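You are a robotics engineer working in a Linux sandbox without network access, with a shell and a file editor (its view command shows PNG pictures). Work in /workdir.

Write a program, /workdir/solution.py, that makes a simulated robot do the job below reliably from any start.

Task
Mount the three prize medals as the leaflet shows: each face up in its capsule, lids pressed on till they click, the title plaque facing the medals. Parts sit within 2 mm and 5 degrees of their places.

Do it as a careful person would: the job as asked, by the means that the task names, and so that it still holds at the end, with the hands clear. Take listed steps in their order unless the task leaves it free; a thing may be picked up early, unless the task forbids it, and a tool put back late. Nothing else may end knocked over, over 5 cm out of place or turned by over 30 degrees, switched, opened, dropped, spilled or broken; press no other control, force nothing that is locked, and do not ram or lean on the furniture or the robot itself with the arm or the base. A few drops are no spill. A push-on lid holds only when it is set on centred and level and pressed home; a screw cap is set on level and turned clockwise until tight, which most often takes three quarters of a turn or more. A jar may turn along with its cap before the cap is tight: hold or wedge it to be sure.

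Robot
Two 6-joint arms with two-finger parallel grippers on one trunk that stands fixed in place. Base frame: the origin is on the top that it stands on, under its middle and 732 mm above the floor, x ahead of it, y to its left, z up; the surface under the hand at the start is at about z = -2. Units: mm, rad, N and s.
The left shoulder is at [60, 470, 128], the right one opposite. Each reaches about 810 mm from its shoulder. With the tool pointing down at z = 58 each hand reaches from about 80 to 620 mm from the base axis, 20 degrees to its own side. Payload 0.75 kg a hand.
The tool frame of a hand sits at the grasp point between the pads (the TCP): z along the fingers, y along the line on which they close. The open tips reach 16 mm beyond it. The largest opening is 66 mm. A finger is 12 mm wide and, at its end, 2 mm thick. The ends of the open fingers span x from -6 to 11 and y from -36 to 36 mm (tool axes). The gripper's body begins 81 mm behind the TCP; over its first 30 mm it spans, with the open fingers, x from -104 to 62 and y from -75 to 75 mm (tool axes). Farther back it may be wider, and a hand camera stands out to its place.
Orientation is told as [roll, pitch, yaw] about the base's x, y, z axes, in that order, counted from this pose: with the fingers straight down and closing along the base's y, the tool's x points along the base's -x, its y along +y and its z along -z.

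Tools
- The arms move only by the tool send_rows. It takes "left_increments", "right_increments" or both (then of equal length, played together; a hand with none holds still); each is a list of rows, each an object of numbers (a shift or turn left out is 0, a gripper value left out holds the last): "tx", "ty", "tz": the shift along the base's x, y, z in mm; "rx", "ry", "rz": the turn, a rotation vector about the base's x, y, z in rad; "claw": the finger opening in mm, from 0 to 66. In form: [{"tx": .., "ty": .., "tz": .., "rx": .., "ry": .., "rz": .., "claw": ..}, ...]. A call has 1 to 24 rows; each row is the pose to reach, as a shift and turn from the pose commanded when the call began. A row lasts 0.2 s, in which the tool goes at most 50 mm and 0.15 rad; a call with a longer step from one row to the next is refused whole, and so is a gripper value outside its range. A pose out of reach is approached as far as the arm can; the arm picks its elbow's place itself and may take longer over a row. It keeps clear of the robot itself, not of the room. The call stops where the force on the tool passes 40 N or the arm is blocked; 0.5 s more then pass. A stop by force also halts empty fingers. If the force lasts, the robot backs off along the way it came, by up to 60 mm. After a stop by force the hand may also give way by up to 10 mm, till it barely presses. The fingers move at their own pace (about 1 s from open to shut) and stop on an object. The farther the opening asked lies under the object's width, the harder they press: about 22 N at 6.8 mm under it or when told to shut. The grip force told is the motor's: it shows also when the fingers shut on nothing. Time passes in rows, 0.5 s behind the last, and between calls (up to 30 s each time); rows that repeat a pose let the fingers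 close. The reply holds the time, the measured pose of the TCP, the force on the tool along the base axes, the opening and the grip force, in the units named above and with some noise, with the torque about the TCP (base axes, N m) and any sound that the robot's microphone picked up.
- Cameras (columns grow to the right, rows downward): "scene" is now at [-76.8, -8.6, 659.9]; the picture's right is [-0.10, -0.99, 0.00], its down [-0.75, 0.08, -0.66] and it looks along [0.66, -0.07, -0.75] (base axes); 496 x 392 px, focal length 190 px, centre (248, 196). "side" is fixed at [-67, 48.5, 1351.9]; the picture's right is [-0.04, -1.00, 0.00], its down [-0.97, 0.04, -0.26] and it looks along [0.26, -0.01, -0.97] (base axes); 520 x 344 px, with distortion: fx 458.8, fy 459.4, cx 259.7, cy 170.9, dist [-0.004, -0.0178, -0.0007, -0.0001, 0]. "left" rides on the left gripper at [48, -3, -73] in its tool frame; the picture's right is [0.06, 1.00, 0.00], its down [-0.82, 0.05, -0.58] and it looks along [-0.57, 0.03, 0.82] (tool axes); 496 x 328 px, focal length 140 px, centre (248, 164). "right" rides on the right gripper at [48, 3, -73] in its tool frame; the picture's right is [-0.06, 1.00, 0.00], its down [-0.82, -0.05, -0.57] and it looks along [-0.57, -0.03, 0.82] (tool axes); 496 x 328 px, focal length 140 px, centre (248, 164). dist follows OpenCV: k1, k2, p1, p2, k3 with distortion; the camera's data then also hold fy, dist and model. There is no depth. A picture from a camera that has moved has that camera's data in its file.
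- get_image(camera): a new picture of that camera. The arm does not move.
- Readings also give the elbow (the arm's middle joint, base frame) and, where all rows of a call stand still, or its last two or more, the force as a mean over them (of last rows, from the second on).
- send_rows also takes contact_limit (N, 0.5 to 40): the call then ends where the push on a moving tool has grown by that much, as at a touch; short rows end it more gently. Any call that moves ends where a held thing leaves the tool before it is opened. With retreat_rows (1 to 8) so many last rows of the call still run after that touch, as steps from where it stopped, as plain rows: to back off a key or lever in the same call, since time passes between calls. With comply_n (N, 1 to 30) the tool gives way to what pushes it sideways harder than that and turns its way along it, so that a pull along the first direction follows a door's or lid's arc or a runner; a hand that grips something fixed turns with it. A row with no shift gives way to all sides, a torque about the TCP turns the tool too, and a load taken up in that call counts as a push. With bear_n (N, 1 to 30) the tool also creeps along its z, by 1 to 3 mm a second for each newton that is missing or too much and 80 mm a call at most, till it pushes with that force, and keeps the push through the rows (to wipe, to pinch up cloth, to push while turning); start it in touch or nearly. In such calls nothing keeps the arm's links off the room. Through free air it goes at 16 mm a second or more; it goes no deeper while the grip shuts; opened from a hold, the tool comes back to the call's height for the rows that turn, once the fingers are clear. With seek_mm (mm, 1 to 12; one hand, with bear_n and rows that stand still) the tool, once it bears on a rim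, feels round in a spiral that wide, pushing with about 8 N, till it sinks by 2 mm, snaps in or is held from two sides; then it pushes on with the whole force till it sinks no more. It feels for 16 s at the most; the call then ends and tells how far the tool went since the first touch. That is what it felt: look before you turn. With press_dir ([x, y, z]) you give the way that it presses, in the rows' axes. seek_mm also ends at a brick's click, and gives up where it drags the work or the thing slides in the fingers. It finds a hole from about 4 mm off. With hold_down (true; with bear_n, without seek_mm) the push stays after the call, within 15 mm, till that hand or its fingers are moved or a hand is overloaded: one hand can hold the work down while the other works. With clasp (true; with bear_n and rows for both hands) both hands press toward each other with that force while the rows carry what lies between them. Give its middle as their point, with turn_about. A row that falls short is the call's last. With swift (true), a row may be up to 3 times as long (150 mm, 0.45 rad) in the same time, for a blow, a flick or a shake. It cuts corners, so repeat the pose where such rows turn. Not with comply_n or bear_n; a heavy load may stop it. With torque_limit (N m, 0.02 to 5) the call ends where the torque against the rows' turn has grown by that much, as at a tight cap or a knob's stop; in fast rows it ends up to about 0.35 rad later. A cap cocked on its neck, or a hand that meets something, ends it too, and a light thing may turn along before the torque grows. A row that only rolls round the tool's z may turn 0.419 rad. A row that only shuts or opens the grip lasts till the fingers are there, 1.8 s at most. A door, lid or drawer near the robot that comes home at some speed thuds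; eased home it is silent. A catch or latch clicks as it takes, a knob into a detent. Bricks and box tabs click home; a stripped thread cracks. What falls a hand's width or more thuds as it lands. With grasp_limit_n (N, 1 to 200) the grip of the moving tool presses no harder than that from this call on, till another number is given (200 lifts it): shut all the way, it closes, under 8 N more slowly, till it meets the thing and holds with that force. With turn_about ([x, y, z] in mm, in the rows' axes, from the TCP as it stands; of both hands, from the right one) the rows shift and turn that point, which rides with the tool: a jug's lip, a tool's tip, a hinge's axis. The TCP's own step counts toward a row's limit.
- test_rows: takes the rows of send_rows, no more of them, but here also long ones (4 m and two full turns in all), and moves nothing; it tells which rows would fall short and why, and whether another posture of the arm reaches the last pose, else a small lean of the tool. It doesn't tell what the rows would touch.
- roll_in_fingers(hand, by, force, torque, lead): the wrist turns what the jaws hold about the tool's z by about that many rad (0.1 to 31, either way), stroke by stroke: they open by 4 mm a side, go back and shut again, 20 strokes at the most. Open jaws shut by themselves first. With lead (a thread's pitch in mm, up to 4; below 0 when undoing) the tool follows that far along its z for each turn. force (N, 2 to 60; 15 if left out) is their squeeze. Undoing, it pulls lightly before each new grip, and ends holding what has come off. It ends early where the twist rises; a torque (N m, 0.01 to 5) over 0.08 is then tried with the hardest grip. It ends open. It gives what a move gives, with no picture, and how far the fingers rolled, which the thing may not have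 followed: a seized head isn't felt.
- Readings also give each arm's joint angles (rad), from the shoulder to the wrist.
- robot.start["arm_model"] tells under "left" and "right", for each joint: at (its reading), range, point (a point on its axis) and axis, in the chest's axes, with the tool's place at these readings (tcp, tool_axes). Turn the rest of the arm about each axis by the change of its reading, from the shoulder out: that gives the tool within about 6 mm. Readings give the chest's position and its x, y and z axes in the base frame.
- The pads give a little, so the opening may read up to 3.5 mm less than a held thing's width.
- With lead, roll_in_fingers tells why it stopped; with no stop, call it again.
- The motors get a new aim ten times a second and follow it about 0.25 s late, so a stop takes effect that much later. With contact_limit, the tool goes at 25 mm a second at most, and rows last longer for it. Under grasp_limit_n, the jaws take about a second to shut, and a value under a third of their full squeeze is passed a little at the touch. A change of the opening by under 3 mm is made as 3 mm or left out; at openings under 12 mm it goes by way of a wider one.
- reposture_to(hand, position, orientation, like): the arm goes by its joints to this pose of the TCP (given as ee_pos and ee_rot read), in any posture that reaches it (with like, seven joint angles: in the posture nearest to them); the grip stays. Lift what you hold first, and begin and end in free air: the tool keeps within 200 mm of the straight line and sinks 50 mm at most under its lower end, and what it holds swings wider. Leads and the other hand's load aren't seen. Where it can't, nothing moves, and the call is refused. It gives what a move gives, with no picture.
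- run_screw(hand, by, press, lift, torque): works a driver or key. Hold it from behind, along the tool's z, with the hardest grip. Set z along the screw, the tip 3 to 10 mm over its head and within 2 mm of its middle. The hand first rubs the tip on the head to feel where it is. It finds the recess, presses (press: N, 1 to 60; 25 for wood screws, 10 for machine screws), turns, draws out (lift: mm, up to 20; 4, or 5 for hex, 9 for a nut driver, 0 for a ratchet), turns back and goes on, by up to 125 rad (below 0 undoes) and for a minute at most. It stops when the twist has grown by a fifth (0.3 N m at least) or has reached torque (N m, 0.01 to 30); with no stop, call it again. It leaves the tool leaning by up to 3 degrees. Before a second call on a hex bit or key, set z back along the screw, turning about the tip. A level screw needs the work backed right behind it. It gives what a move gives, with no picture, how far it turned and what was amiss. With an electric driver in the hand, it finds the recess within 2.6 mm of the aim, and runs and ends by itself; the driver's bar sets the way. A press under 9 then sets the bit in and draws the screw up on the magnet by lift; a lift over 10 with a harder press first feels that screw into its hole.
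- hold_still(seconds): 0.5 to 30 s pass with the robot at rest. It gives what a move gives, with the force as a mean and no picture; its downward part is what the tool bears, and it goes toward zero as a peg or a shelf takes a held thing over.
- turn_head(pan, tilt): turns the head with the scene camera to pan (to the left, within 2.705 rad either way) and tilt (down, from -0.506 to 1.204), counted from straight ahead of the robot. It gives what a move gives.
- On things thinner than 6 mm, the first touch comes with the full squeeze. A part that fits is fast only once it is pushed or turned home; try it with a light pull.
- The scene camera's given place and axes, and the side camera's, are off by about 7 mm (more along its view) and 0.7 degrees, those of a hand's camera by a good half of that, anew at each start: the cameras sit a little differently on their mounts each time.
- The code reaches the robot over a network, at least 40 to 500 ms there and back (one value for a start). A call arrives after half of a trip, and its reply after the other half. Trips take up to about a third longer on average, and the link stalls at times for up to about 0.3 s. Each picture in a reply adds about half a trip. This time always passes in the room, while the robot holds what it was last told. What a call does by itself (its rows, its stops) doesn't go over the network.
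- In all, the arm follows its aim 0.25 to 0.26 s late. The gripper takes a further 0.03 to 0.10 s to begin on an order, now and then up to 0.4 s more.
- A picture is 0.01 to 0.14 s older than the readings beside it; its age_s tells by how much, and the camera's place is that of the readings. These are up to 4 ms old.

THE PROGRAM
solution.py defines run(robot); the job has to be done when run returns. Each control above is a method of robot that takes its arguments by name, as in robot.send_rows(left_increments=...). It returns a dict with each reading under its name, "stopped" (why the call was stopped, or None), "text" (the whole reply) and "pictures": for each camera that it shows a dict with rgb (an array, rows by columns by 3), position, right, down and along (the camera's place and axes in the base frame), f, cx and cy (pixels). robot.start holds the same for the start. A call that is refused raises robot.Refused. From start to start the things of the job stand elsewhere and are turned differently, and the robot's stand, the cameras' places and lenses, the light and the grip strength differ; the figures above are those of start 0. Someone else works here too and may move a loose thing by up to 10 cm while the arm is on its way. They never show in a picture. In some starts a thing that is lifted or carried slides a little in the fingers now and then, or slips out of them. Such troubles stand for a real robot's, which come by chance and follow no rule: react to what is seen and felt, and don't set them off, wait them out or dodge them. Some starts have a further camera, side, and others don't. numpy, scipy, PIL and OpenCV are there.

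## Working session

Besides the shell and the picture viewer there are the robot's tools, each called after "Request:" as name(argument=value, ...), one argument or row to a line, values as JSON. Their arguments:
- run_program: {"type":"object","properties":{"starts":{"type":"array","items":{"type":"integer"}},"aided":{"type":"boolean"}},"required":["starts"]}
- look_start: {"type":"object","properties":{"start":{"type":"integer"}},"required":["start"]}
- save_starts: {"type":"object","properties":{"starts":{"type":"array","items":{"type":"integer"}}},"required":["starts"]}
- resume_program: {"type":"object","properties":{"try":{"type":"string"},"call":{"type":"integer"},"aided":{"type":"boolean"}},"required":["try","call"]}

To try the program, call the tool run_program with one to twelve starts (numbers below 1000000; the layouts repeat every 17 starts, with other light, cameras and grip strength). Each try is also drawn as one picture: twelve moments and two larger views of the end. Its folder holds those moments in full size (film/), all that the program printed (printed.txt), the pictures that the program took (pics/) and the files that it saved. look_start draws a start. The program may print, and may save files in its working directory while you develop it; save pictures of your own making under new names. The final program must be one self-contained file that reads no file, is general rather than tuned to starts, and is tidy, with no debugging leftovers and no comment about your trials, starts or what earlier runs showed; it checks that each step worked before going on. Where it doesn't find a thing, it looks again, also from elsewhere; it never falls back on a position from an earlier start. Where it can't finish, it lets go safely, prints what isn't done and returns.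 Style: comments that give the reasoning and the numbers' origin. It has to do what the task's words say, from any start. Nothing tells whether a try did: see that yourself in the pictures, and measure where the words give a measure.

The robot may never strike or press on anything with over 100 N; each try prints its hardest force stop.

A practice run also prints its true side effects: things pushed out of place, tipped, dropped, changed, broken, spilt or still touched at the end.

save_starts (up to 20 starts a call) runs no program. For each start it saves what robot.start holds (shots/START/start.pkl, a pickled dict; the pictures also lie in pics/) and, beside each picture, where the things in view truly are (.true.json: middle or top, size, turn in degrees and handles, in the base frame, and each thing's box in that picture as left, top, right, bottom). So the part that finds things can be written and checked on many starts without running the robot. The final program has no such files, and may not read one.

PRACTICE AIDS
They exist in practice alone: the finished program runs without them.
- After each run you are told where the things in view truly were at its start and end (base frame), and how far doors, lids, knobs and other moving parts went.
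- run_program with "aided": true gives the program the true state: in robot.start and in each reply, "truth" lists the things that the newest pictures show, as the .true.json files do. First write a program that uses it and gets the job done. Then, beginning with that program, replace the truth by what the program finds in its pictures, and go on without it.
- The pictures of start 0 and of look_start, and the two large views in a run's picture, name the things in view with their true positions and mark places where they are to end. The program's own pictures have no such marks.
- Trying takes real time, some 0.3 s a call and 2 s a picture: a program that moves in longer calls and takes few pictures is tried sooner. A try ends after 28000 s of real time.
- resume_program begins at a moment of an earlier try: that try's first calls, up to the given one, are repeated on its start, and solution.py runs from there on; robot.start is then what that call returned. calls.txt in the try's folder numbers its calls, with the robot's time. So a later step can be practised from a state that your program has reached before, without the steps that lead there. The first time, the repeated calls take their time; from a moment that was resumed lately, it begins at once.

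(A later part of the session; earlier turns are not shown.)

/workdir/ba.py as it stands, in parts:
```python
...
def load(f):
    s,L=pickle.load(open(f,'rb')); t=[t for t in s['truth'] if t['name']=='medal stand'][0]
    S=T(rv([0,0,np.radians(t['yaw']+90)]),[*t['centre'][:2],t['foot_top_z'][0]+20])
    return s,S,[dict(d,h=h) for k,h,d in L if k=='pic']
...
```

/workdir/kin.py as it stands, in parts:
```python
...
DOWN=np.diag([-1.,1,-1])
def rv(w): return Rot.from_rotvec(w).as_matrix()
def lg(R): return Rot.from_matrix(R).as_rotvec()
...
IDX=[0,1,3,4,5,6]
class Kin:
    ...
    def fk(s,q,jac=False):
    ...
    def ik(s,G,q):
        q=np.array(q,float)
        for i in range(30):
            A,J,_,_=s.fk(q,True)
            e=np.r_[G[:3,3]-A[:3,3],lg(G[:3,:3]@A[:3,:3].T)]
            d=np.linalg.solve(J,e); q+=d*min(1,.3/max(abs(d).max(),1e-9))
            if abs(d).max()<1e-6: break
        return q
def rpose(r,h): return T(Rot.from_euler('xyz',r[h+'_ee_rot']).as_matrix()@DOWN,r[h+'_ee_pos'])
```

View /workdir/v/a.png

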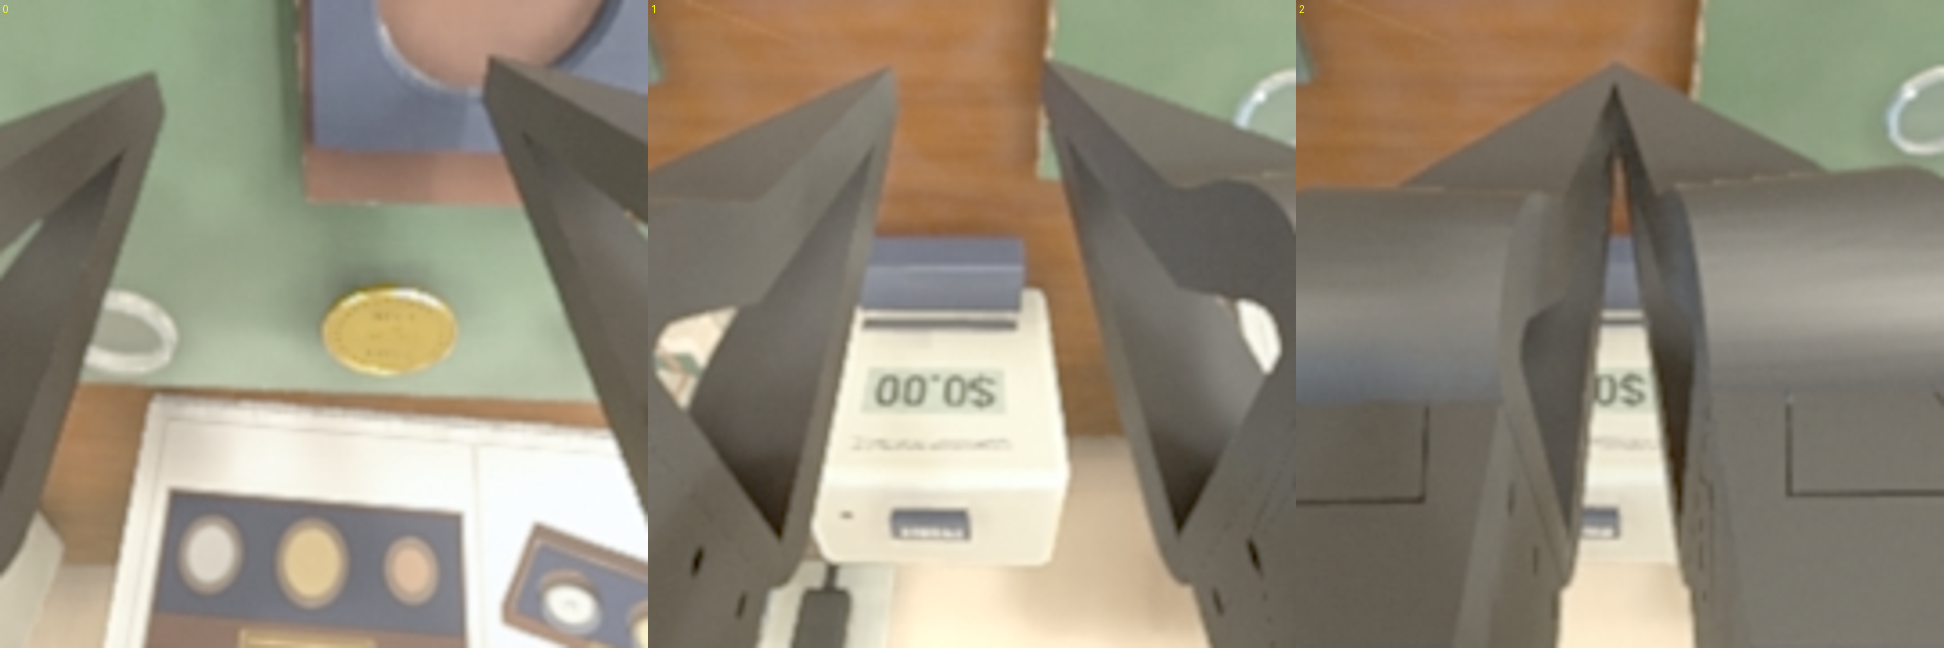

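View /workdir/v/b.png

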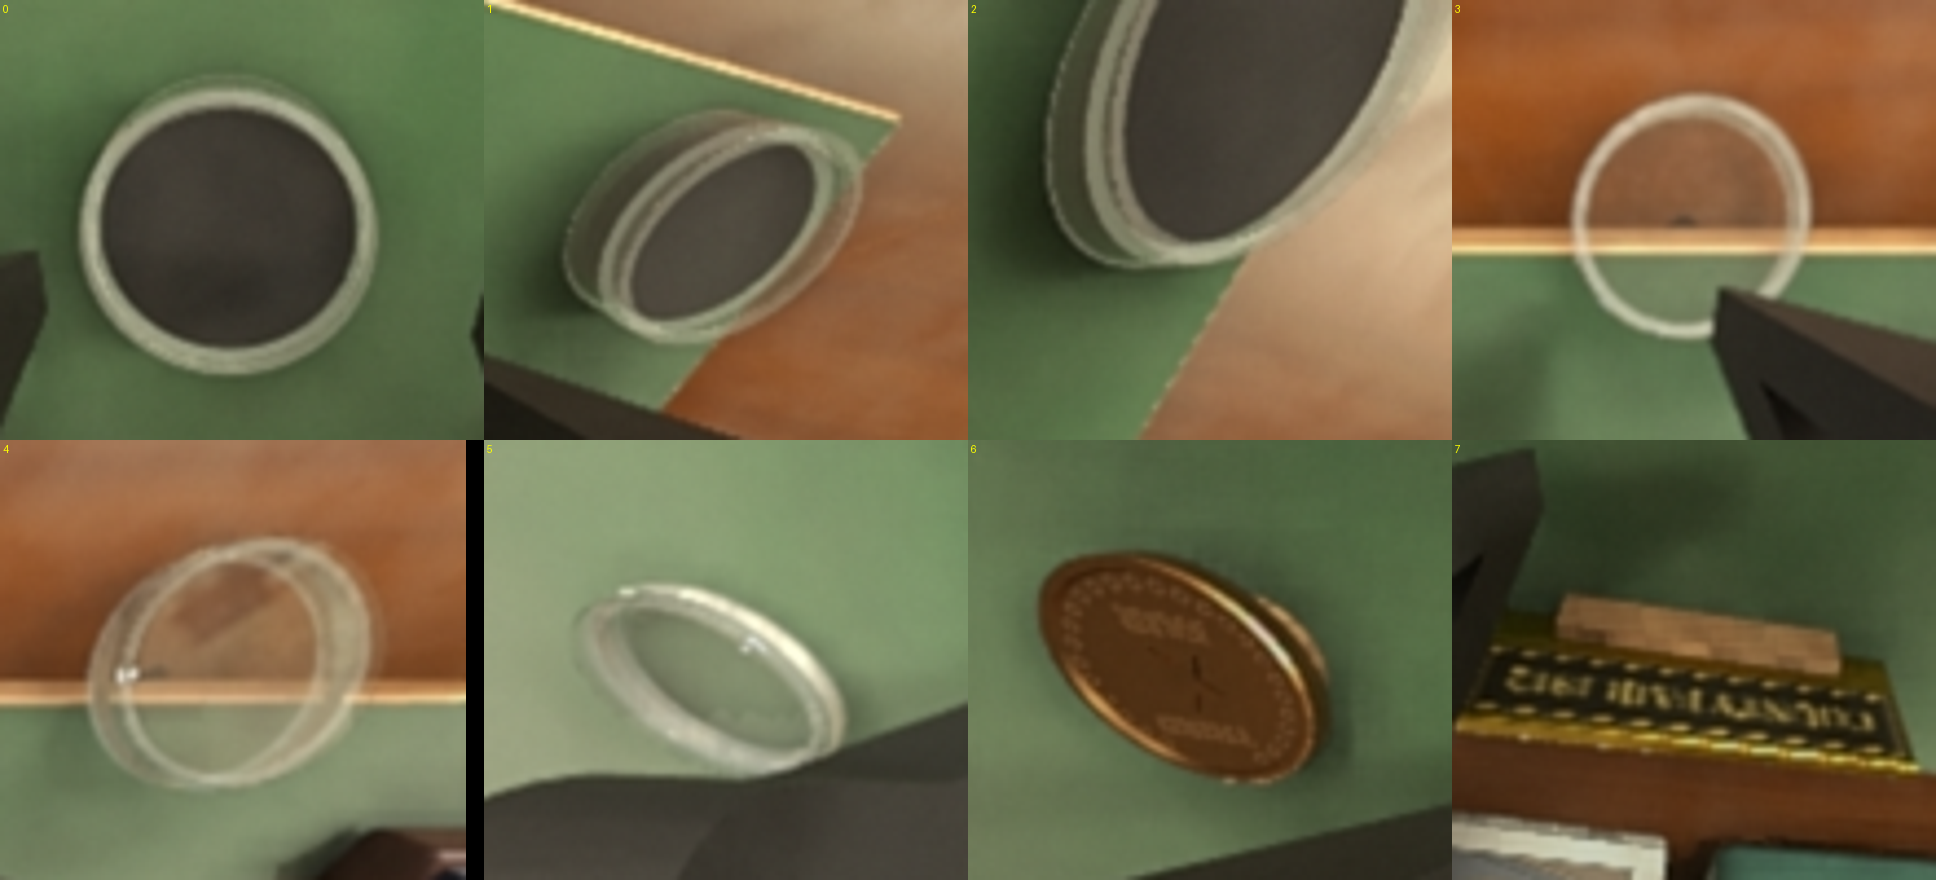

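```bash
cd /workdir
python3 - <<'E'
import json,glob,numpy as np,pickle
TAB={}
for s in range(17):
    T={}
    for f in glob.glob(f'shots/{s}/pics/*.true.json')+glob.glob(f'shots/{s+17}/pics/*.true.json'):
        for t in json.load(open(f))['things']: T[t['name']]=t
    TAB[s]=T
    m={k:np.array(T[k+' prize medal']['centre']) for k in('gold','silver','bronze')}; p=np.array(T['title plaque']['centre'])
    d=p-m['gold']; yaw=np.radians(T['title plaque']['yaw']+90)
    R=np.array([[np.cos(yaw),-np.sin(yaw)],[np.sin(yaw),np.cos(yaw)]])
    if 'medal stand' in T:
        c=np.array(T['medal stand']['centre'])
        print(s,{k.split()[0]+k.split()[-1]:(((np.array(t['centre'])-c)[:2]@R).round().astype(int).tolist(),t['size']) [:1 if s else 2] for k,t in T.items() if 'size' in t and 'capsule' not in k and 'stand' not in k}) if s in(0,3,4,5) else 0
pickle.dump(TAB,open('tab.pkl','wb'))
for s in (1,2,3,7):
    for k,t in TAB[s].items():
        if 'size' in t and not any(w in k for w in('capsule','medal','plaque')): print(s,k,t['centre'],t['size'])
E
cat > arm1.py <<'E'
class Arm:
    def __init__(s,robot,h,log):
        s.robot=robot; s.h=h; s.K=Kin(robot.start,h); s.log=log; s.read(robot.start)
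        s.play=np.array([3.5,12,5,3,3.5,4.5])*1e-3; s.bias=np.zeros(6)
    def sag(s,q):
        A,J,P,W=s.K.fk(q,True); lev=lambda i:np.cross(P[4]-P[i],[0,0,-1])@W[i]
        return np.array([0,35e-6*lev(1),42e-6*lev(2),0,0,0])
    def read(s,r):
        s.r=r; h=s.h
        q=np.array(r[h+'_joint angles'])[IDX]; A,J,_,_=s.K.fk(q,True); B=rpose(r,h)
        e=np.r_[B[:3,3]-A[:3,3],lg(B[:3,:3]@A[:3,:3].T)]
        w=np.array([10,10,10,500,500,500.])
        s.q=q+np.linalg.lstsq(np.vstack([J*w[:,None],np.eye(6)*1200]),np.r_[e*w,np.zeros(6)],rcond=None)[0]
        s.pose=s.K.fk(s.q)
    def sync(s,G):
        q=s.K.ik(G,s.q)
        r=s.robot.reposture_to(hand=s.h,position=list(map(float,G[:3,3])),orientation=list(map(float,Rot.from_matrix(G[:3,:3]@DOWN).as_euler('xyz'))),like=list(map(float,np.insert(q,2,0))))
        s.read(r); s.qc=q
    def send(s,qs,claw=None,tag='',**k):
        A=s.K.fk(s.qc); rows=[]
        for q in qs:
            G=s.K.fk(q); row=dict(zip(('tx','ty','tz','rx','ry','rz'),map(float,np.r_[G[:3,3]-A[:3,3],lg(G[:3,:3]@A[:3,:3].T)])))
            if claw is not None: row['claw']=claw
            rows.append(row)
        q0=s.q.copy()
        r=s.robot.send_rows(**{s.h+'_increments':rows},**k); s.read(r); s.qc=qs[-1]
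        s.log.append(('move',s.h,dict(q0=q0,q=s.q.copy(),qc=s.qc.copy(),qs=qs,r=r,tag=tag)))
        if r['stopped'] or r['text'].count('\n')>19: print(r['stopped'],r['text'].split('right_elbow')[1][:400])
        return r
    def move(s,G,step=30,claw=None,hold=1):
        A=s.pose; d=G[:3,3]-A[:3,3]; w=lg(G[:3,:3]@A[:3,:3].T)
        n=min(int(max(np.linalg.norm(d)/step,np.linalg.norm(w)/(step*.0035)))+1,23)
        q=s.q.copy(); qs=[]
        for f in np.arange(1,n+1)/n:
            p=q; q=s.K.ik(T(rv(w*f)@A[:3,:3],A[:3,3]+d*f),q)
            qs.append(q-s.sag(q)+np.clip((q-p)/1e-3,-1,1)*s.play)
        return s.send(qs+qs[-1:]*hold,claw)
    def pic(s,tag=''):
        r=s.robot.get_image(camera=s.h); p=r['pictures'][s.h]
        s.log.append(('pic',s.h,dict(tag=tag,p=p,q=s.q.copy(),r=s.r,truth=r.get('truth')))); return p
E
cat kin.py arm1.py > solution.py; cat >> solution.py <<'E'
import pickle
def run(robot):
    LOG=[]
    A={h:Arm(robot,h,LOG) for h in('left','right')}
    for h,sg in (('right',-1),('left',1)): A[h].sync(T(DOWN,[290,sg*430,240]))
    r=robot.get_image(camera='scene'); LOG.append(('scene',None,r))
    Tr={t['name']:t for t in robot.start['truth']+r['truth']}
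    yaw=np.radians(Tr['bronze prize medal']['yaw']+90); R=rv([0,0,yaw])
    c=np.array(Tr['bronze prize medal']['centre'])-R@[110,0,11]
    for h,sg in (('right',-1),('left',1)):
        a=A[h]
        for p,cl in (((150,230,200),66),((60,200,190),45),((-40,200,200),25)):
            a.move(T(R@DOWN,c+R@(np.array(p)*[1,sg,1])),claw=cl,hold=3); a.pic('survey')
        for p,y,pi,cl in (((20,90,100),-.9,0,8),((30,100,90),.3,.2,66)):
            a.move(T(rv([0,0,sg*y])@R@rv([0,pi,0])@DOWN,c+R@(np.array(p)*[1,sg,1])),claw=cl,hold=5); a.pic('stand')
        for n,t in Tr.items():
            p=np.array(t['centre'])
            if ('capsule' in n or 'prize' in n or 'plaque' in n) and (p[1]>c[1]+40)==(sg>0) and np.hypot(p[0]-60,p[1]-sg*470)<560:
                u=p[:2]-[60,sg*470]; r=np.linalg.norm(u); u=np.r_[u/r,0]; Y=rv([0,0,np.arctan2(u[1],u[0])])
                a.move(T(Y@DOWN,p+[0,0,90]+u*min(30,570-r))); a.pic(n)
                if 'capsule' in n or 'plaque' in n: a.move(T(Y@DOWN,p+[0,0,50]+u*max(0,200-r))); a.pic(n)
                a.move(T(a.pose[:3,:3],a.pose[:3,3]*[1,1,0]+[0,0,110]))
        a.move(T(DOWN,[290,sg*430,240]))
    pickle.dump((robot.start,LOG),open('log.pkl','wb'))
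E
```

```text
0 {'bronzemedal': ([110, 0], [32.0, 32.0, 5.0]), 'goldmedal': ([110, -89], [46.0, 46.0, 5.0]), 'silvermedal': ([110, 96], [39.0, 39.0, 5.0]), 'titleplaque': ([132, 216], [89.0, 4.0, 32.0]), 'medalboard': ([45, 1], [620.0, 250.0, 24.0]), 'medalleaflet': ([311, 5], [420.0, 193.0, 265.0]), 'librarypress': ([35, 576], [152.0, 150.0, 100.0]), 'postageprinter': ([309, -364], [132.0, 175.0, 125.0]), 'postcardbundle': ([321, -580], [140.0, 90.0, 22.0]), 'numberingpress': ([34, -575], [152.0, 165.0, 86.0])}
3 {'bronzemedal': ([110, -1],), 'goldmedal': ([109, -91],), 'silvermedal': ([111, 95],), 'titleplaque': ([134, 214],), 'medalboard': ([45, 0],), 'medalleaflet': ([317, -18],), 'sleevesealer': ([311, 343],)}
4 {'bronzemedal': ([110, 0],), 'goldmedal': ([110, -90],), 'silvermedal': ([111, 95],), 'titleplaque': ([135, 214],), 'medalboard': ([45, 0],), 'sleevesealer': ([311, 342],)}
5 {'bronzemedal': ([110, 1],), 'goldmedal': ([110, -89],), 'silvermedal': ([109, 96],), 'titleplaque': ([131, 216],), 'medalboard': ([45, 0],), 'sleevesealer': ([305, 347],)}
1 postage printer [558.0, -439.0, 53.0] [132.0, 175.0, 125.0]
1 numbering press [277.0, -640.0, 34.0] [152.0, 165.0, 86.0]
1 postcard bundle [564.0, -654.0, 24.0] [140.0, 90.0, 22.0]
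2 postage printer [542.0, -371.0, 53.0] [132.0, 175.0, 125.0]
2 postcard bundle [541.0, -587.0, 23.0] [140.0, 90.0, 22.0]
2 numbering press [254.0, -564.0, 33.0] [152.0, 165.0, 86.0]
3 sleeve heat sealer [536.0, 392.0, 31.0] [220.0, 175.0, 76.0]
7 numbering press [343.0, -511.0, 41.0] [152.0, 165.0, 86.0]
7 postcard bundle [636.0, -500.0, 9.0] [140.0, 90.0, 22.0]
```

Request:
run_program(
  starts=[1,9,15],
  aided=true,
)

```text
start 1: the program ran to its end; ended at 91 s after 69 calls; force stops 0; side effects: none; picture: runs/009_start1/film.png
truly, at the start (base frame, mm): small capsule cup middle [173.0, 211.0, 6.0], turned -27.0 degrees; bronze prize medal middle [371.0, -68.0, 16.0], turned -92.0 degrees; large capsule cup middle [331.0, 191.0, 13.0], turned -10.0 degrees; gold prize medal middle [368.0, -158.0, 16.0], turned -92.0 degrees; medium capsule cup middle [253.0, 256.0, 9.0], turned -89.0 degrees; silver prize medal middle [374.0, 27.0, 16.0], turned -92.0 degrees; title plaque middle [401.0, 146.0, 21.0], turned -92.0 degrees; small capsule lid middle [332.0, -234.0, 9.0], turned 131.0 degrees; large capsule lid middle [204.0, -383.0, 6.0], turned 56.0 degrees; medium capsule lid middle [170.0, -241.0, 7.0], turned 43.0 degrees; postage printer print key middle [546.0, -439.0, 121.0], slid to -0.0 (shut 0.0, open 3.0); postage printer middle [558.0, -439.0, 53.0], turned -92.0 degrees; numbering press knob middle [273.0, -640.0, 66.0], turned to -0.0 degrees (shut 0.0, open 18.0); sleeve heat sealer bar middle [591.0, 270.0, 87.0], turned to -0.0 degrees (shut 0.0, open 24.0); numbering press middle [277.0, -640.0, 34.0], turned -92.0 degrees; library seal press lever middle [288.0, 510.0, 124.0], turned to -0.0 degrees (shut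 0.0, open 26.0)
truly, at the end (base frame, mm): small capsule cup middle [173.0, 211.0, 6.0], turned -27.0 degrees; bronze prize medal middle [371.0, -68.0, 16.0], turned -92.0 degrees; large capsule cup middle [331.0, 191.0, 13.0], turned -10.0 degrees; gold prize medal middle [368.0, -158.0, 16.0], turned -92.0 degrees; medium capsule cup middle [253.0, 256.0, 9.0], turned -89.0 degrees; silver prize medal middle [374.0, 27.0, 16.0], turned -92.0 degrees; title plaque middle [401.0, 146.0, 21.0], turned -92.0 degrees; small capsule lid middle [332.0, -234.0, 9.0], turned 131.0 degrees; large capsule lid middle [204.0, -383.0, 6.0], turned 56.0 degrees; medium capsule lid middle [170.0, -241.0, 7.0], turned 43.0 degrees; library seal press lever middle [288.0, 510.0, 124.0], turned to -0.0 degrees (shut 0.0, open 26.0); library seal press seal die middle [315.0, 509.0, 50.0], slid to -0.0 (shut 0.0, open 16.0); library seal press middle [315.0, 509.0, 41.0], turned -92.0 degrees; numbering press knob middle [273.0, -640.0, 66.0], turned to -0.0 degrees (shut 0.0, open 18.0); postage printer print key middle [546.0, -439.0, 121.0], slid to -0.0 (shut 0.0, open 3.0); coin counting bank zero key middle [527.0, 557.0, 71.0], slid to -0.0 (shut 0.0, open 3.0)
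truly, parts that move: postage printer print key slides from 0 (shut) to 3 (open) mm: -0 at the start, -0 to -0 on the way, -0 at the end; numbering press knob turns from 0 (shut) to 18 (open) degrees: -0 at the start, -0 to -0 on the way, -0 at the end; sleeve heat sealer bar turns from 0 (shut) to 24 (open) degrees: -0 at the start, -0 to -0 on the way, -0 at the end; library seal press lever turns from 0 (shut) to 26 (open) degrees: -0 at the start, -0 to -0 on the way, -0 at the end; library seal press seal die slides from 0 (shut) to 16 (open) mm: -0 at the start, -0 to -0 on the way, -0 at the end; coin counting bank zero key slides from 0 (shut) to 3 (open) mm: -0 at the start, -0 to -0 on the way, -0 at the end; desk right top drawer slides from 0 (shut) to 360 (open) mm: 0 at the start, 0 to 0 on the way, 0 at the end
n, tilt: [-0.037, 1.108]
None : [-3.1, -481.2, 426.9]
left joints allow a turn about the tool's z of: [2.967, -2.967]
chest position: [-0.1, -0.1, 128.1]
chest axes: [[1.0, 0.0, 0.0], [0.0, 1.0, 0.0], [0.0, 0.0, 1.0]]
head pan, tilt: [-0.037, 1.108]
None : [-3.1, -481.2, 426.9]
left joints allow a turn about the tool's z of: [2.967, -2.967]
chest position: [-0.1, -0.1, 128.1]
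chest axes: [[1.0, 0.0, 0.0], [0.0, 1.0, 0.0], [0.0, 0.0, 1.0]]
head pan, tilt: [-0.037, 1.108]
None : [-3.1, -481.2, 426.9]
left joints allow a turn about the tool's z of: [2.967, -2.967]
chest position: [-0.1, -0.1, 128.1]
chest axes: [[1.0, 0.0, 0.0], [0.0, 1.0, 0.0], [0.0, 0.0, 1.0]]
head pan, tilt: [-0.037, 1.108]
None : [-3.1, -481.2, 426.9]
left joints allow a turn about the tool's z of: [2.967, -2.967]
chest position: [-0.1, -0.1, 128.1]
chest axes: [[1.0, 0.0, 0.0], [0.0, 1.0, 0.0], [0.0, 0.0, 1.0]]
head pan, tilt: [-0.037, 1.108]
None : [-3.1, -481.2, 426.9]
left joints allow a turn about the tool's z of: [2.967, -2.967]
chest position: [-0.1, -0.1, 128.1]
chest axes: [[1.0, 0.0, 0.0], [0.0, 1.0, 0.0], [0.0, 0.0, 1.0]]
head pan, tilt: [-0.037, 1.108]
None : [-3.1, -481.2, 426.9]
left joints allow a turn about the tool's z of: [2.967, -2.967]
chest position: [-0.1, -0.1, 128.1]
chest axes: [[1.0, 0.0, 0.0], [0.0, 1.0, 0.0], [0.0, 0.0, 1.0]]
head pan, tilt: [-0.037, 1.108]
None : [-3.1, -481.2, 426.9]
left joints allow a turn about the tool's z of: [2.967, -2.967]
chest position: [-0.1, -0.1, 128.1]
chest axes: [[1.0, 0.0, 0.0], [0.0, 1.0, 0.0], [0.0, 0.0, 1.0]]
head pan, tilt: [-0.037, 1.108]
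None : [-3.1, -481.2, 426.9]
left joints allow a turn about the tool's z of: [2.967, -2.967]
chest position: [-0.1, -0.1, 128.1]
chest axes: [[1.0, 0.0, 0.0], [0.0, 1.0, 0.0], [0.0, 0.0, 1.0]]
head pan, tilt: [-0.037, 1.108]
None : [-3.1, -481.2, 426.9]
left joints allow a turn about the tool's z of: [2.967, -2.967]
chest position: [-0.1, -0.1, 128.1]
chest axes: [[1.0, 0.0, 0.0], [0.0, 1.0, 0.0], [0.0, 0.0, 1.0]]
head pan, tilt: [-0.037, 1.108]
None : [-3.1, -481.2, 426.9]
left joints allow a turn about the tool's z of: [2.967, -2.967]
chest position: [-0.1, -0.1, 128.1]
chest axes: [[1.0, 0.0, 0.0], [0.0, 1.0, 0.0], [0.0, 0.0, 1.0]]
head pan, tilt: [-0.037, 1.108]
None : [-3.1, -481.2, 426.9]
left joints allow a turn about the tool's z of: [3.142, -2.793]
chest position: [-0.1, -0.1, 128.1]
chest axes: [[1.0, 0.0, 0.0], [0.0, 1.0, 0.0], [0.0, 0.0, 1.0]]
head pan, tilt: [-0.037, 1.108]

start 9: the program ran to its end; ended at 84 s after 69 calls; force stops 0; side effects: none; picture: runs/009_start9/film.png
truly, at the start (base frame, mm): small capsule cup middle [183.0, 197.0, 14.0], turned 136.0 degrees; bronze prize medal middle [348.0, -84.0, 17.0], turned -89.0 degrees; large capsule cup middle [232.0, 111.0, 14.0], turned 7.0 degrees; gold prize medal middle [350.0, -174.0, 17.0], turned -89.0 degrees; medium capsule cup middle [283.0, 196.0, 14.0], turned 112.0 degrees; silver prize medal middle [347.0, 11.0, 17.0], turned -89.0 degrees; title plaque middle [368.0, 132.0, 21.0], turned -89.0 degrees; small capsule lid middle [356.0, -247.0, 10.0], turned 125.0 degrees; large capsule lid middle [210.0, -414.0, 4.0], turned 170.0 degrees; medium capsule lid middle [296.0, -374.0, 10.0], turned -173.0 degrees; postage printer print key middle [540.0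, -446.0, 121.0], slid to -0.0 (shut 0.0, open 3.0); postage printer middle [553.0, -445.0, 54.0], turned -89.0 degrees; numbering press knob middle [278.0, -660.0, 66.0], turned to -0.0 degrees (shut 0.0, open 18.0); sleeve heat sealer bar middle [552.0, 265.0, 88.0], turned to -0.0 degrees (shut 0.0, open 24.0); numbering press middle [281.0, -660.0, 34.0], turned -89.0 degrees; sleeve heat sealer middle [541.0, 265.0, 29.0], turned -89.0 degrees
truly, at the end (base frame, mm): small capsule cup middle [183.0, 197.0, 14.0], turned 136.0 degrees; bronze prize medal middle [348.0, -84.0, 17.0], turned -89.0 degrees; large capsule cup middle [232.0, 111.0, 14.0], turned 7.0 degrees; gold prize medal middle [350.0, -174.0, 17.0], turned -89.0 degrees; medium capsule cup middle [283.0, 196.0, 14.0], turned 112.0 degrees; silver prize medal middle [347.0, 11.0, 17.0], turned -89.0 degrees; title plaque middle [368.0, 132.0, 21.0], turned -89.0 degrees; small capsule lid middle [356.0, -247.0, 10.0], turned 125.0 degrees; large capsule lid middle [210.0, -414.0, 4.0], turned 170.0 degrees; medium capsule lid middle [296.0, -374.0, 10.0], turned -173.0 degrees; library seal press lever middle [241.0, 478.0, 124.0], turned to -0.0 degrees (shut 0.0, open 26.0); library seal press seal die middle [267.0, 484.0, 50.0], slid to -0.0 (shut 0.0, open 16.0); library seal press middle [267.0, 484.0, 41.0], turned -77.0 degrees; postage printer print key middle [540.0, -446.0, 121.0], slid to -0.0 (shut 0.0, open 3.0); numbering press knob middle [278.0, -660.0, 66.0], turned to -0.0 degrees (shut 0.0, open 18.0); numbering press middle [281.0, -660.0, 34.0], turned -89.0 degrees
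truly, parts that move: postage printer print key slides from 0 (shut) to 3 (open) mm: -0 at the start, -0 to -0 on the way, -0 at the end; numbering press knob turns from 0 (shut) to 18 (open) degrees: -0 at the start, -0 to -0 on the way, -0 at the end; sleeve heat sealer bar turns from 0 (shut) to 24 (open) degrees: -0 at the start, -0 to -0 on the way, -0 at the end; library seal press lever turns from 0 (shut) to 26 (open) degrees: -0 at the start, -0 to -0 on the way, -0 at the end; library seal press seal die slides from 0 (shut) to 16 (open) mm: -0 at the start, -0 to -0 on the way, -0 at the end; coin counting bank lid turns from 0 (shut) to 100 (open) degrees: -0 at the start, -0 to -0 on the way, -0 at the end
.0, 0.0, 1.0]]
head pan, tilt: [-0.328, 0.983]
None : [-6.9, -482.1, 426.3]
left joints allow a turn about the tool's z of: [2.967, -2.967]
chest position: [0.0, 0.1, 128.0]
chest axes: [[1.0, 0.0, 0.0], [0.0, 1.0, 0.0], [0.0, 0.0, 1.0]]
head pan, tilt: [-0.328, 0.983]
None : [-6.9, -482.1, 426.3]
left joints allow a turn about the tool's z of: [2.967, -2.967]
chest position: [0.0, 0.1, 128.0]
chest axes: [[1.0, 0.0, 0.0], [0.0, 1.0, 0.0], [0.0, 0.0, 1.0]]
head pan, tilt: [-0.328, 0.983]
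None : [-6.9, -482.1, 426.3]
left joints allow a turn about the tool's z of: [2.967, -2.967]
chest position: [0.0, 0.1, 128.0]
chest axes: [[1.0, 0.0, 0.0], [0.0, 1.0, 0.0], [0.0, 0.0, 1.0]]
head pan, tilt: [-0.328, 0.983]
None : [-6.9, -482.1, 426.3]
left joints allow a turn about the tool's z of: [2.967, -2.967]
chest position: [0.0, 0.1, 128.0]
chest axes: [[1.0, 0.0, 0.0], [0.0, 1.0, 0.0], [0.0, 0.0, 1.0]]
head pan, tilt: [-0.328, 0.983]
None : [-6.9, -482.1, 426.3]
left joints allow a turn about the tool's z of: [2.967, -2.967]
chest position: [0.0, 0.1, 128.0]
chest axes: [[1.0, 0.0, 0.0], [0.0, 1.0, 0.0], [0.0, 0.0, 1.0]]
head pan, tilt: [-0.328, 0.983]
None : [-6.9, -482.1, 426.3]
left joints allow a turn about the tool's z of: [2.967, -2.967]
chest position: [0.0, 0.1, 128.0]
chest axes: [[1.0, 0.0, 0.0], [0.0, 1.0, 0.0], [0.0, 0.0, 1.0]]
head pan, tilt: [-0.328, 0.983]
None : [-6.9, -482.1, 426.3]
left joints allow a turn about the tool's z of: [2.967, -2.967]
chest position: [0.0, 0.1, 128.0]
chest axes: [[1.0, 0.0, 0.0], [0.0, 1.0, 0.0], [0.0, 0.0, 1.0]]
head pan, tilt: [-0.328, 0.983]
None : [-6.9, -482.1, 426.3]
left joints allow a turn about the tool's z of: [2.967, -2.967]
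chest position: [0.0, 0.1, 128.0]
chest axes: [[1.0, 0.0, 0.0], [0.0, 1.0, 0.0], [0.0, 0.0, 1.0]]
head pan, tilt: [-0.328, 0.983]
None : [-6.9, -482.1, 426.3]
left joints allow a turn about the tool's z of: [2.967, -2.967]
chest position: [0.0, 0.1, 128.0]
chest axes: [[1.0, 0.0, 0.0], [0.0, 1.0, 0.0], [0.0, 0.0, 1.0]]
head pan, tilt: [-0.328, 0.983]
None : [-6.9, -482.1, 426.3]
left joints allow a turn about the tool's z of: [2.967, -2.967]
chest position: [0.0, 0.1, 128.0]
chest axes: [[1.0, 0.0, 0.0], [0.0, 1.0, 0.0], [0.0, 0.0, 1.0]]
head pan, tilt: [-0.328, 0.983]
None : [-6.9, -482.1, 426.3]
left joints allow a turn about the tool's z of: [3.142, -2.793]
chest position: [0.0, 0.1, 128.0]
chest axes: [[1.0, 0.0, 0.0], [0.0, 1.0, 0.0], [0.0, 0.0, 1.0]]
head pan, tilt: [-0.328, 0.983]

start 15: the program ran to its end; ended at 79 s after 69 calls; force stops 0; side effects: none; picture: runs/009_start15/film.png
truly, at the start (base frame, mm): small capsule cup middle [399.0, 243.0, 18.0], turned -88.0 degrees; bronze prize medal middle [351.0, -71.0, 25.0], turned -96.0 degrees; large capsule cup middle [280.0, 95.0, 22.0], turned 82.0 degrees; gold prize medal middle [341.0, -161.0, 25.0], turned -96.0 degrees; medium capsule cup middle [322.0, 176.0, 22.0], turned 71.0 degrees; silver prize medal middle [361.0, 23.0, 25.0], turned -96.0 degrees; title plaque middle [398.0, 140.0, 30.0], turned -96.0 degrees; small capsule lid middle [326.0, -251.0, 18.0], turned -71.0 degrees; large capsule lid middle [148.0, -344.0, 18.0], turned 175.0 degrees; medium capsule lid middle [324.0, -365.0, 18.0], turned 56.0 degrees; medal stand middle [242.0, -59.0, 27.0], turned -96.0 degrees; medal board middle [286.0, -64.0, 12.0], turned -96.0 degrees; medal leaflet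 middle [528.0, -125.0, 132.0], turned -95.0 degrees; sleeve heat sealer bar middle [597.0, 248.0, 96.0], turned to -0.0 degrees (shut 0.0, open 24.0); library seal press lever middle [314.0, 512.0, 132.0], turned to -0.0 degrees (shut 0.0, open 26.0); picture postcard middle [687.0, -174.0, 308.0], turned -96.0 degrees
truly, at the end (base frame, mm): small capsule cup middle [399.0, 243.0, 18.0], turned -88.0 degrees; bronze prize medal middle [351.0, -71.0, 25.0], turned -96.0 degrees; large capsule cup middle [280.0, 95.0, 22.0], turned 82.0 degrees; gold prize medal middle [341.0, -161.0, 25.0], turned -96.0 degrees; medium capsule cup middle [322.0, 176.0, 22.0], turned 71.0 degrees; silver prize medal middle [361.0, 23.0, 25.0], turned -96.0 degrees; title plaque middle [398.0, 140.0, 30.0], turned -96.0 degrees; small capsule lid middle [326.0, -251.0, 18.0], turned -71.0 degrees; large capsule lid middle [148.0, -344.0, 18.0], turned 175.0 degrees; medium capsule lid middle [324.0, -365.0, 18.0], turned 56.0 degrees; library seal press lever middle [314.0, 512.0, 132.0], turned to -0.0 degrees (shut 0.0, open 26.0); library seal press seal die middle [341.0, 509.0, 58.0], slid to -0.0 (shut 0.0, open 16.0); postage printer print key middle [495.0, -455.0, 130.0], slid to -0.0 (shut 0.0, open 3.0); library seal press middle [341.0, 509.0, 50.0], turned -96.0 degrees; numbering press knob middle [207.0, -634.0, 75.0], turned to -0.0 degrees (shut 0.0, open 18.0); postage printer middle [508.0, -456.0, 62.0], turned -96.0 degrees
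truly, parts that move: sleeve heat sealer bar turns from 0 (shut) to 24 (open) degrees: -0 at the start, -0 to -0 on the way, -0 at the end; library seal press lever turns from 0 (shut) to 26 (open) degrees: -0 at the start, -0 to -0 on the way, -0 at the end; postage printer print key slides from 0 (shut) to 3 (open) mm: -0 at the start, -0 to -0 on the way, -0 at the end; numbering press knob turns from 0 (shut) to 18 (open) degrees: -0 at the start, -0 to -0 on the way, -0 at the end; library seal press seal die slides from 0 (shut) to 16 (open) mm: -0 at the start, -0 to -0 on the way, -0 at the end; hole punch lever turns from 0 (shut) to 20 (open) degrees: -0 at the start, -0 to -0 on the way, -0 at the end; desk right top drawer slides from 0 (shut) to 360 (open) mm: 30.3 at the start, 30.3 to 30.3 on the way, 30.3 at the end
0.0, 0.0, 1.0]]
head pan, tilt: [-0.03, 1.201]
None : [-6.8, -481.9, 426.1]
left joints allow a turn about the tool's z of: [2.967, -2.967]
chest position: [0.0, -0.1, 128.1]
chest axes: [[1.0, 0.0, 0.0], [0.0, 1.0, 0.0], [0.0, 0.0, 1.0]]
head pan, tilt: [-0.03, 1.201]
None : [-6.8, -481.9, 426.1]
left joints allow a turn about the tool's z of: [2.967, -2.967]
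chest position: [0.0, -0.1, 128.1]
chest axes: [[1.0, 0.0, 0.0], [0.0, 1.0, 0.0], [0.0, 0.0, 1.0]]
head pan, tilt: [-0.03, 1.201]
None : [-6.8, -481.9, 426.1]
left joints allow a turn about the tool's z of: [2.967, -2.967]
chest position: [0.0, -0.1, 128.1]
chest axes: [[1.0, 0.0, 0.0], [0.0, 1.0, 0.0], [0.0, 0.0, 1.0]]
head pan, tilt: [-0.03, 1.201]
None : [-6.8, -481.9, 426.1]
left joints allow a turn about the tool's z of: [2.967, -2.967]
chest position: [0.0, -0.1, 128.1]
chest axes: [[1.0, 0.0, 0.0], [0.0, 1.0, 0.0], [0.0, 0.0, 1.0]]
head pan, tilt: [-0.03, 1.201]
None : [-6.8, -481.9, 426.1]
left joints allow a turn about the tool's z of: [2.967, -2.967]
chest position: [0.0, -0.1, 128.1]
chest axes: [[1.0, 0.0, 0.0], [0.0, 1.0, 0.0], [0.0, 0.0, 1.0]]
head pan, tilt: [-0.03, 1.201]
None : [-6.8, -481.9, 426.1]
left joints allow a turn about the tool's z of: [2.967, -2.967]
chest position: [0.0, -0.1, 128.1]
chest axes: [[1.0, 0.0, 0.0], [0.0, 1.0, 0.0], [0.0, 0.0, 1.0]]
head pan, tilt: [-0.03, 1.201]
None : [-6.8, -481.9, 426.1]
left joints allow a turn about the tool's z of: [2.967, -2.967]
chest position: [0.0, -0.1, 128.1]
chest axes: [[1.0, 0.0, 0.0], [0.0, 1.0, 0.0], [0.0, 0.0, 1.0]]
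head pan, tilt: [-0.03, 1.201]
None : [-6.8, -481.9, 426.1]
left joints allow a turn about the tool's z of: [2.967, -2.967]
chest position: [0.0, -0.1, 128.1]
chest axes: [[1.0, 0.0, 0.0], [0.0, 1.0, 0.0], [0.0, 0.0, 1.0]]
head pan, tilt: [-0.03, 1.201]
None : [-6.8, -481.9, 426.1]
left joints allow a turn about the tool's z of: [2.967, -2.967]
chest position: [0.0, -0.1, 128.1]
chest axes: [[1.0, 0.0, 0.0], [0.0, 1.0, 0.0], [0.0, 0.0, 1.0]]
head pan, tilt: [-0.03, 1.201]
None : [-6.8, -481.9, 426.1]
left joints allow a turn about the tool's z of: [2.967, -2.967]
chest position: [0.0, -0.1, 128.1]
chest axes: [[1.0, 0.0, 0.0], [0.0, 1.0, 0.0], [0.0, 0.0, 1.0]]
head pan, tilt: [-0.03, 1.201]
None : [-6.8, -481.9, 426.1]
left joints allow a turn about the tool's z of: [3.142, -2.793]
chest position: [0.0, -0.1, 128.1]
chest axes: [[1.0, 0.0, 0.0], [0.0, 1.0, 0.0], [0.0, 0.0, 1.0]]
head pan, tilt: [-0.03, 1.201]
```

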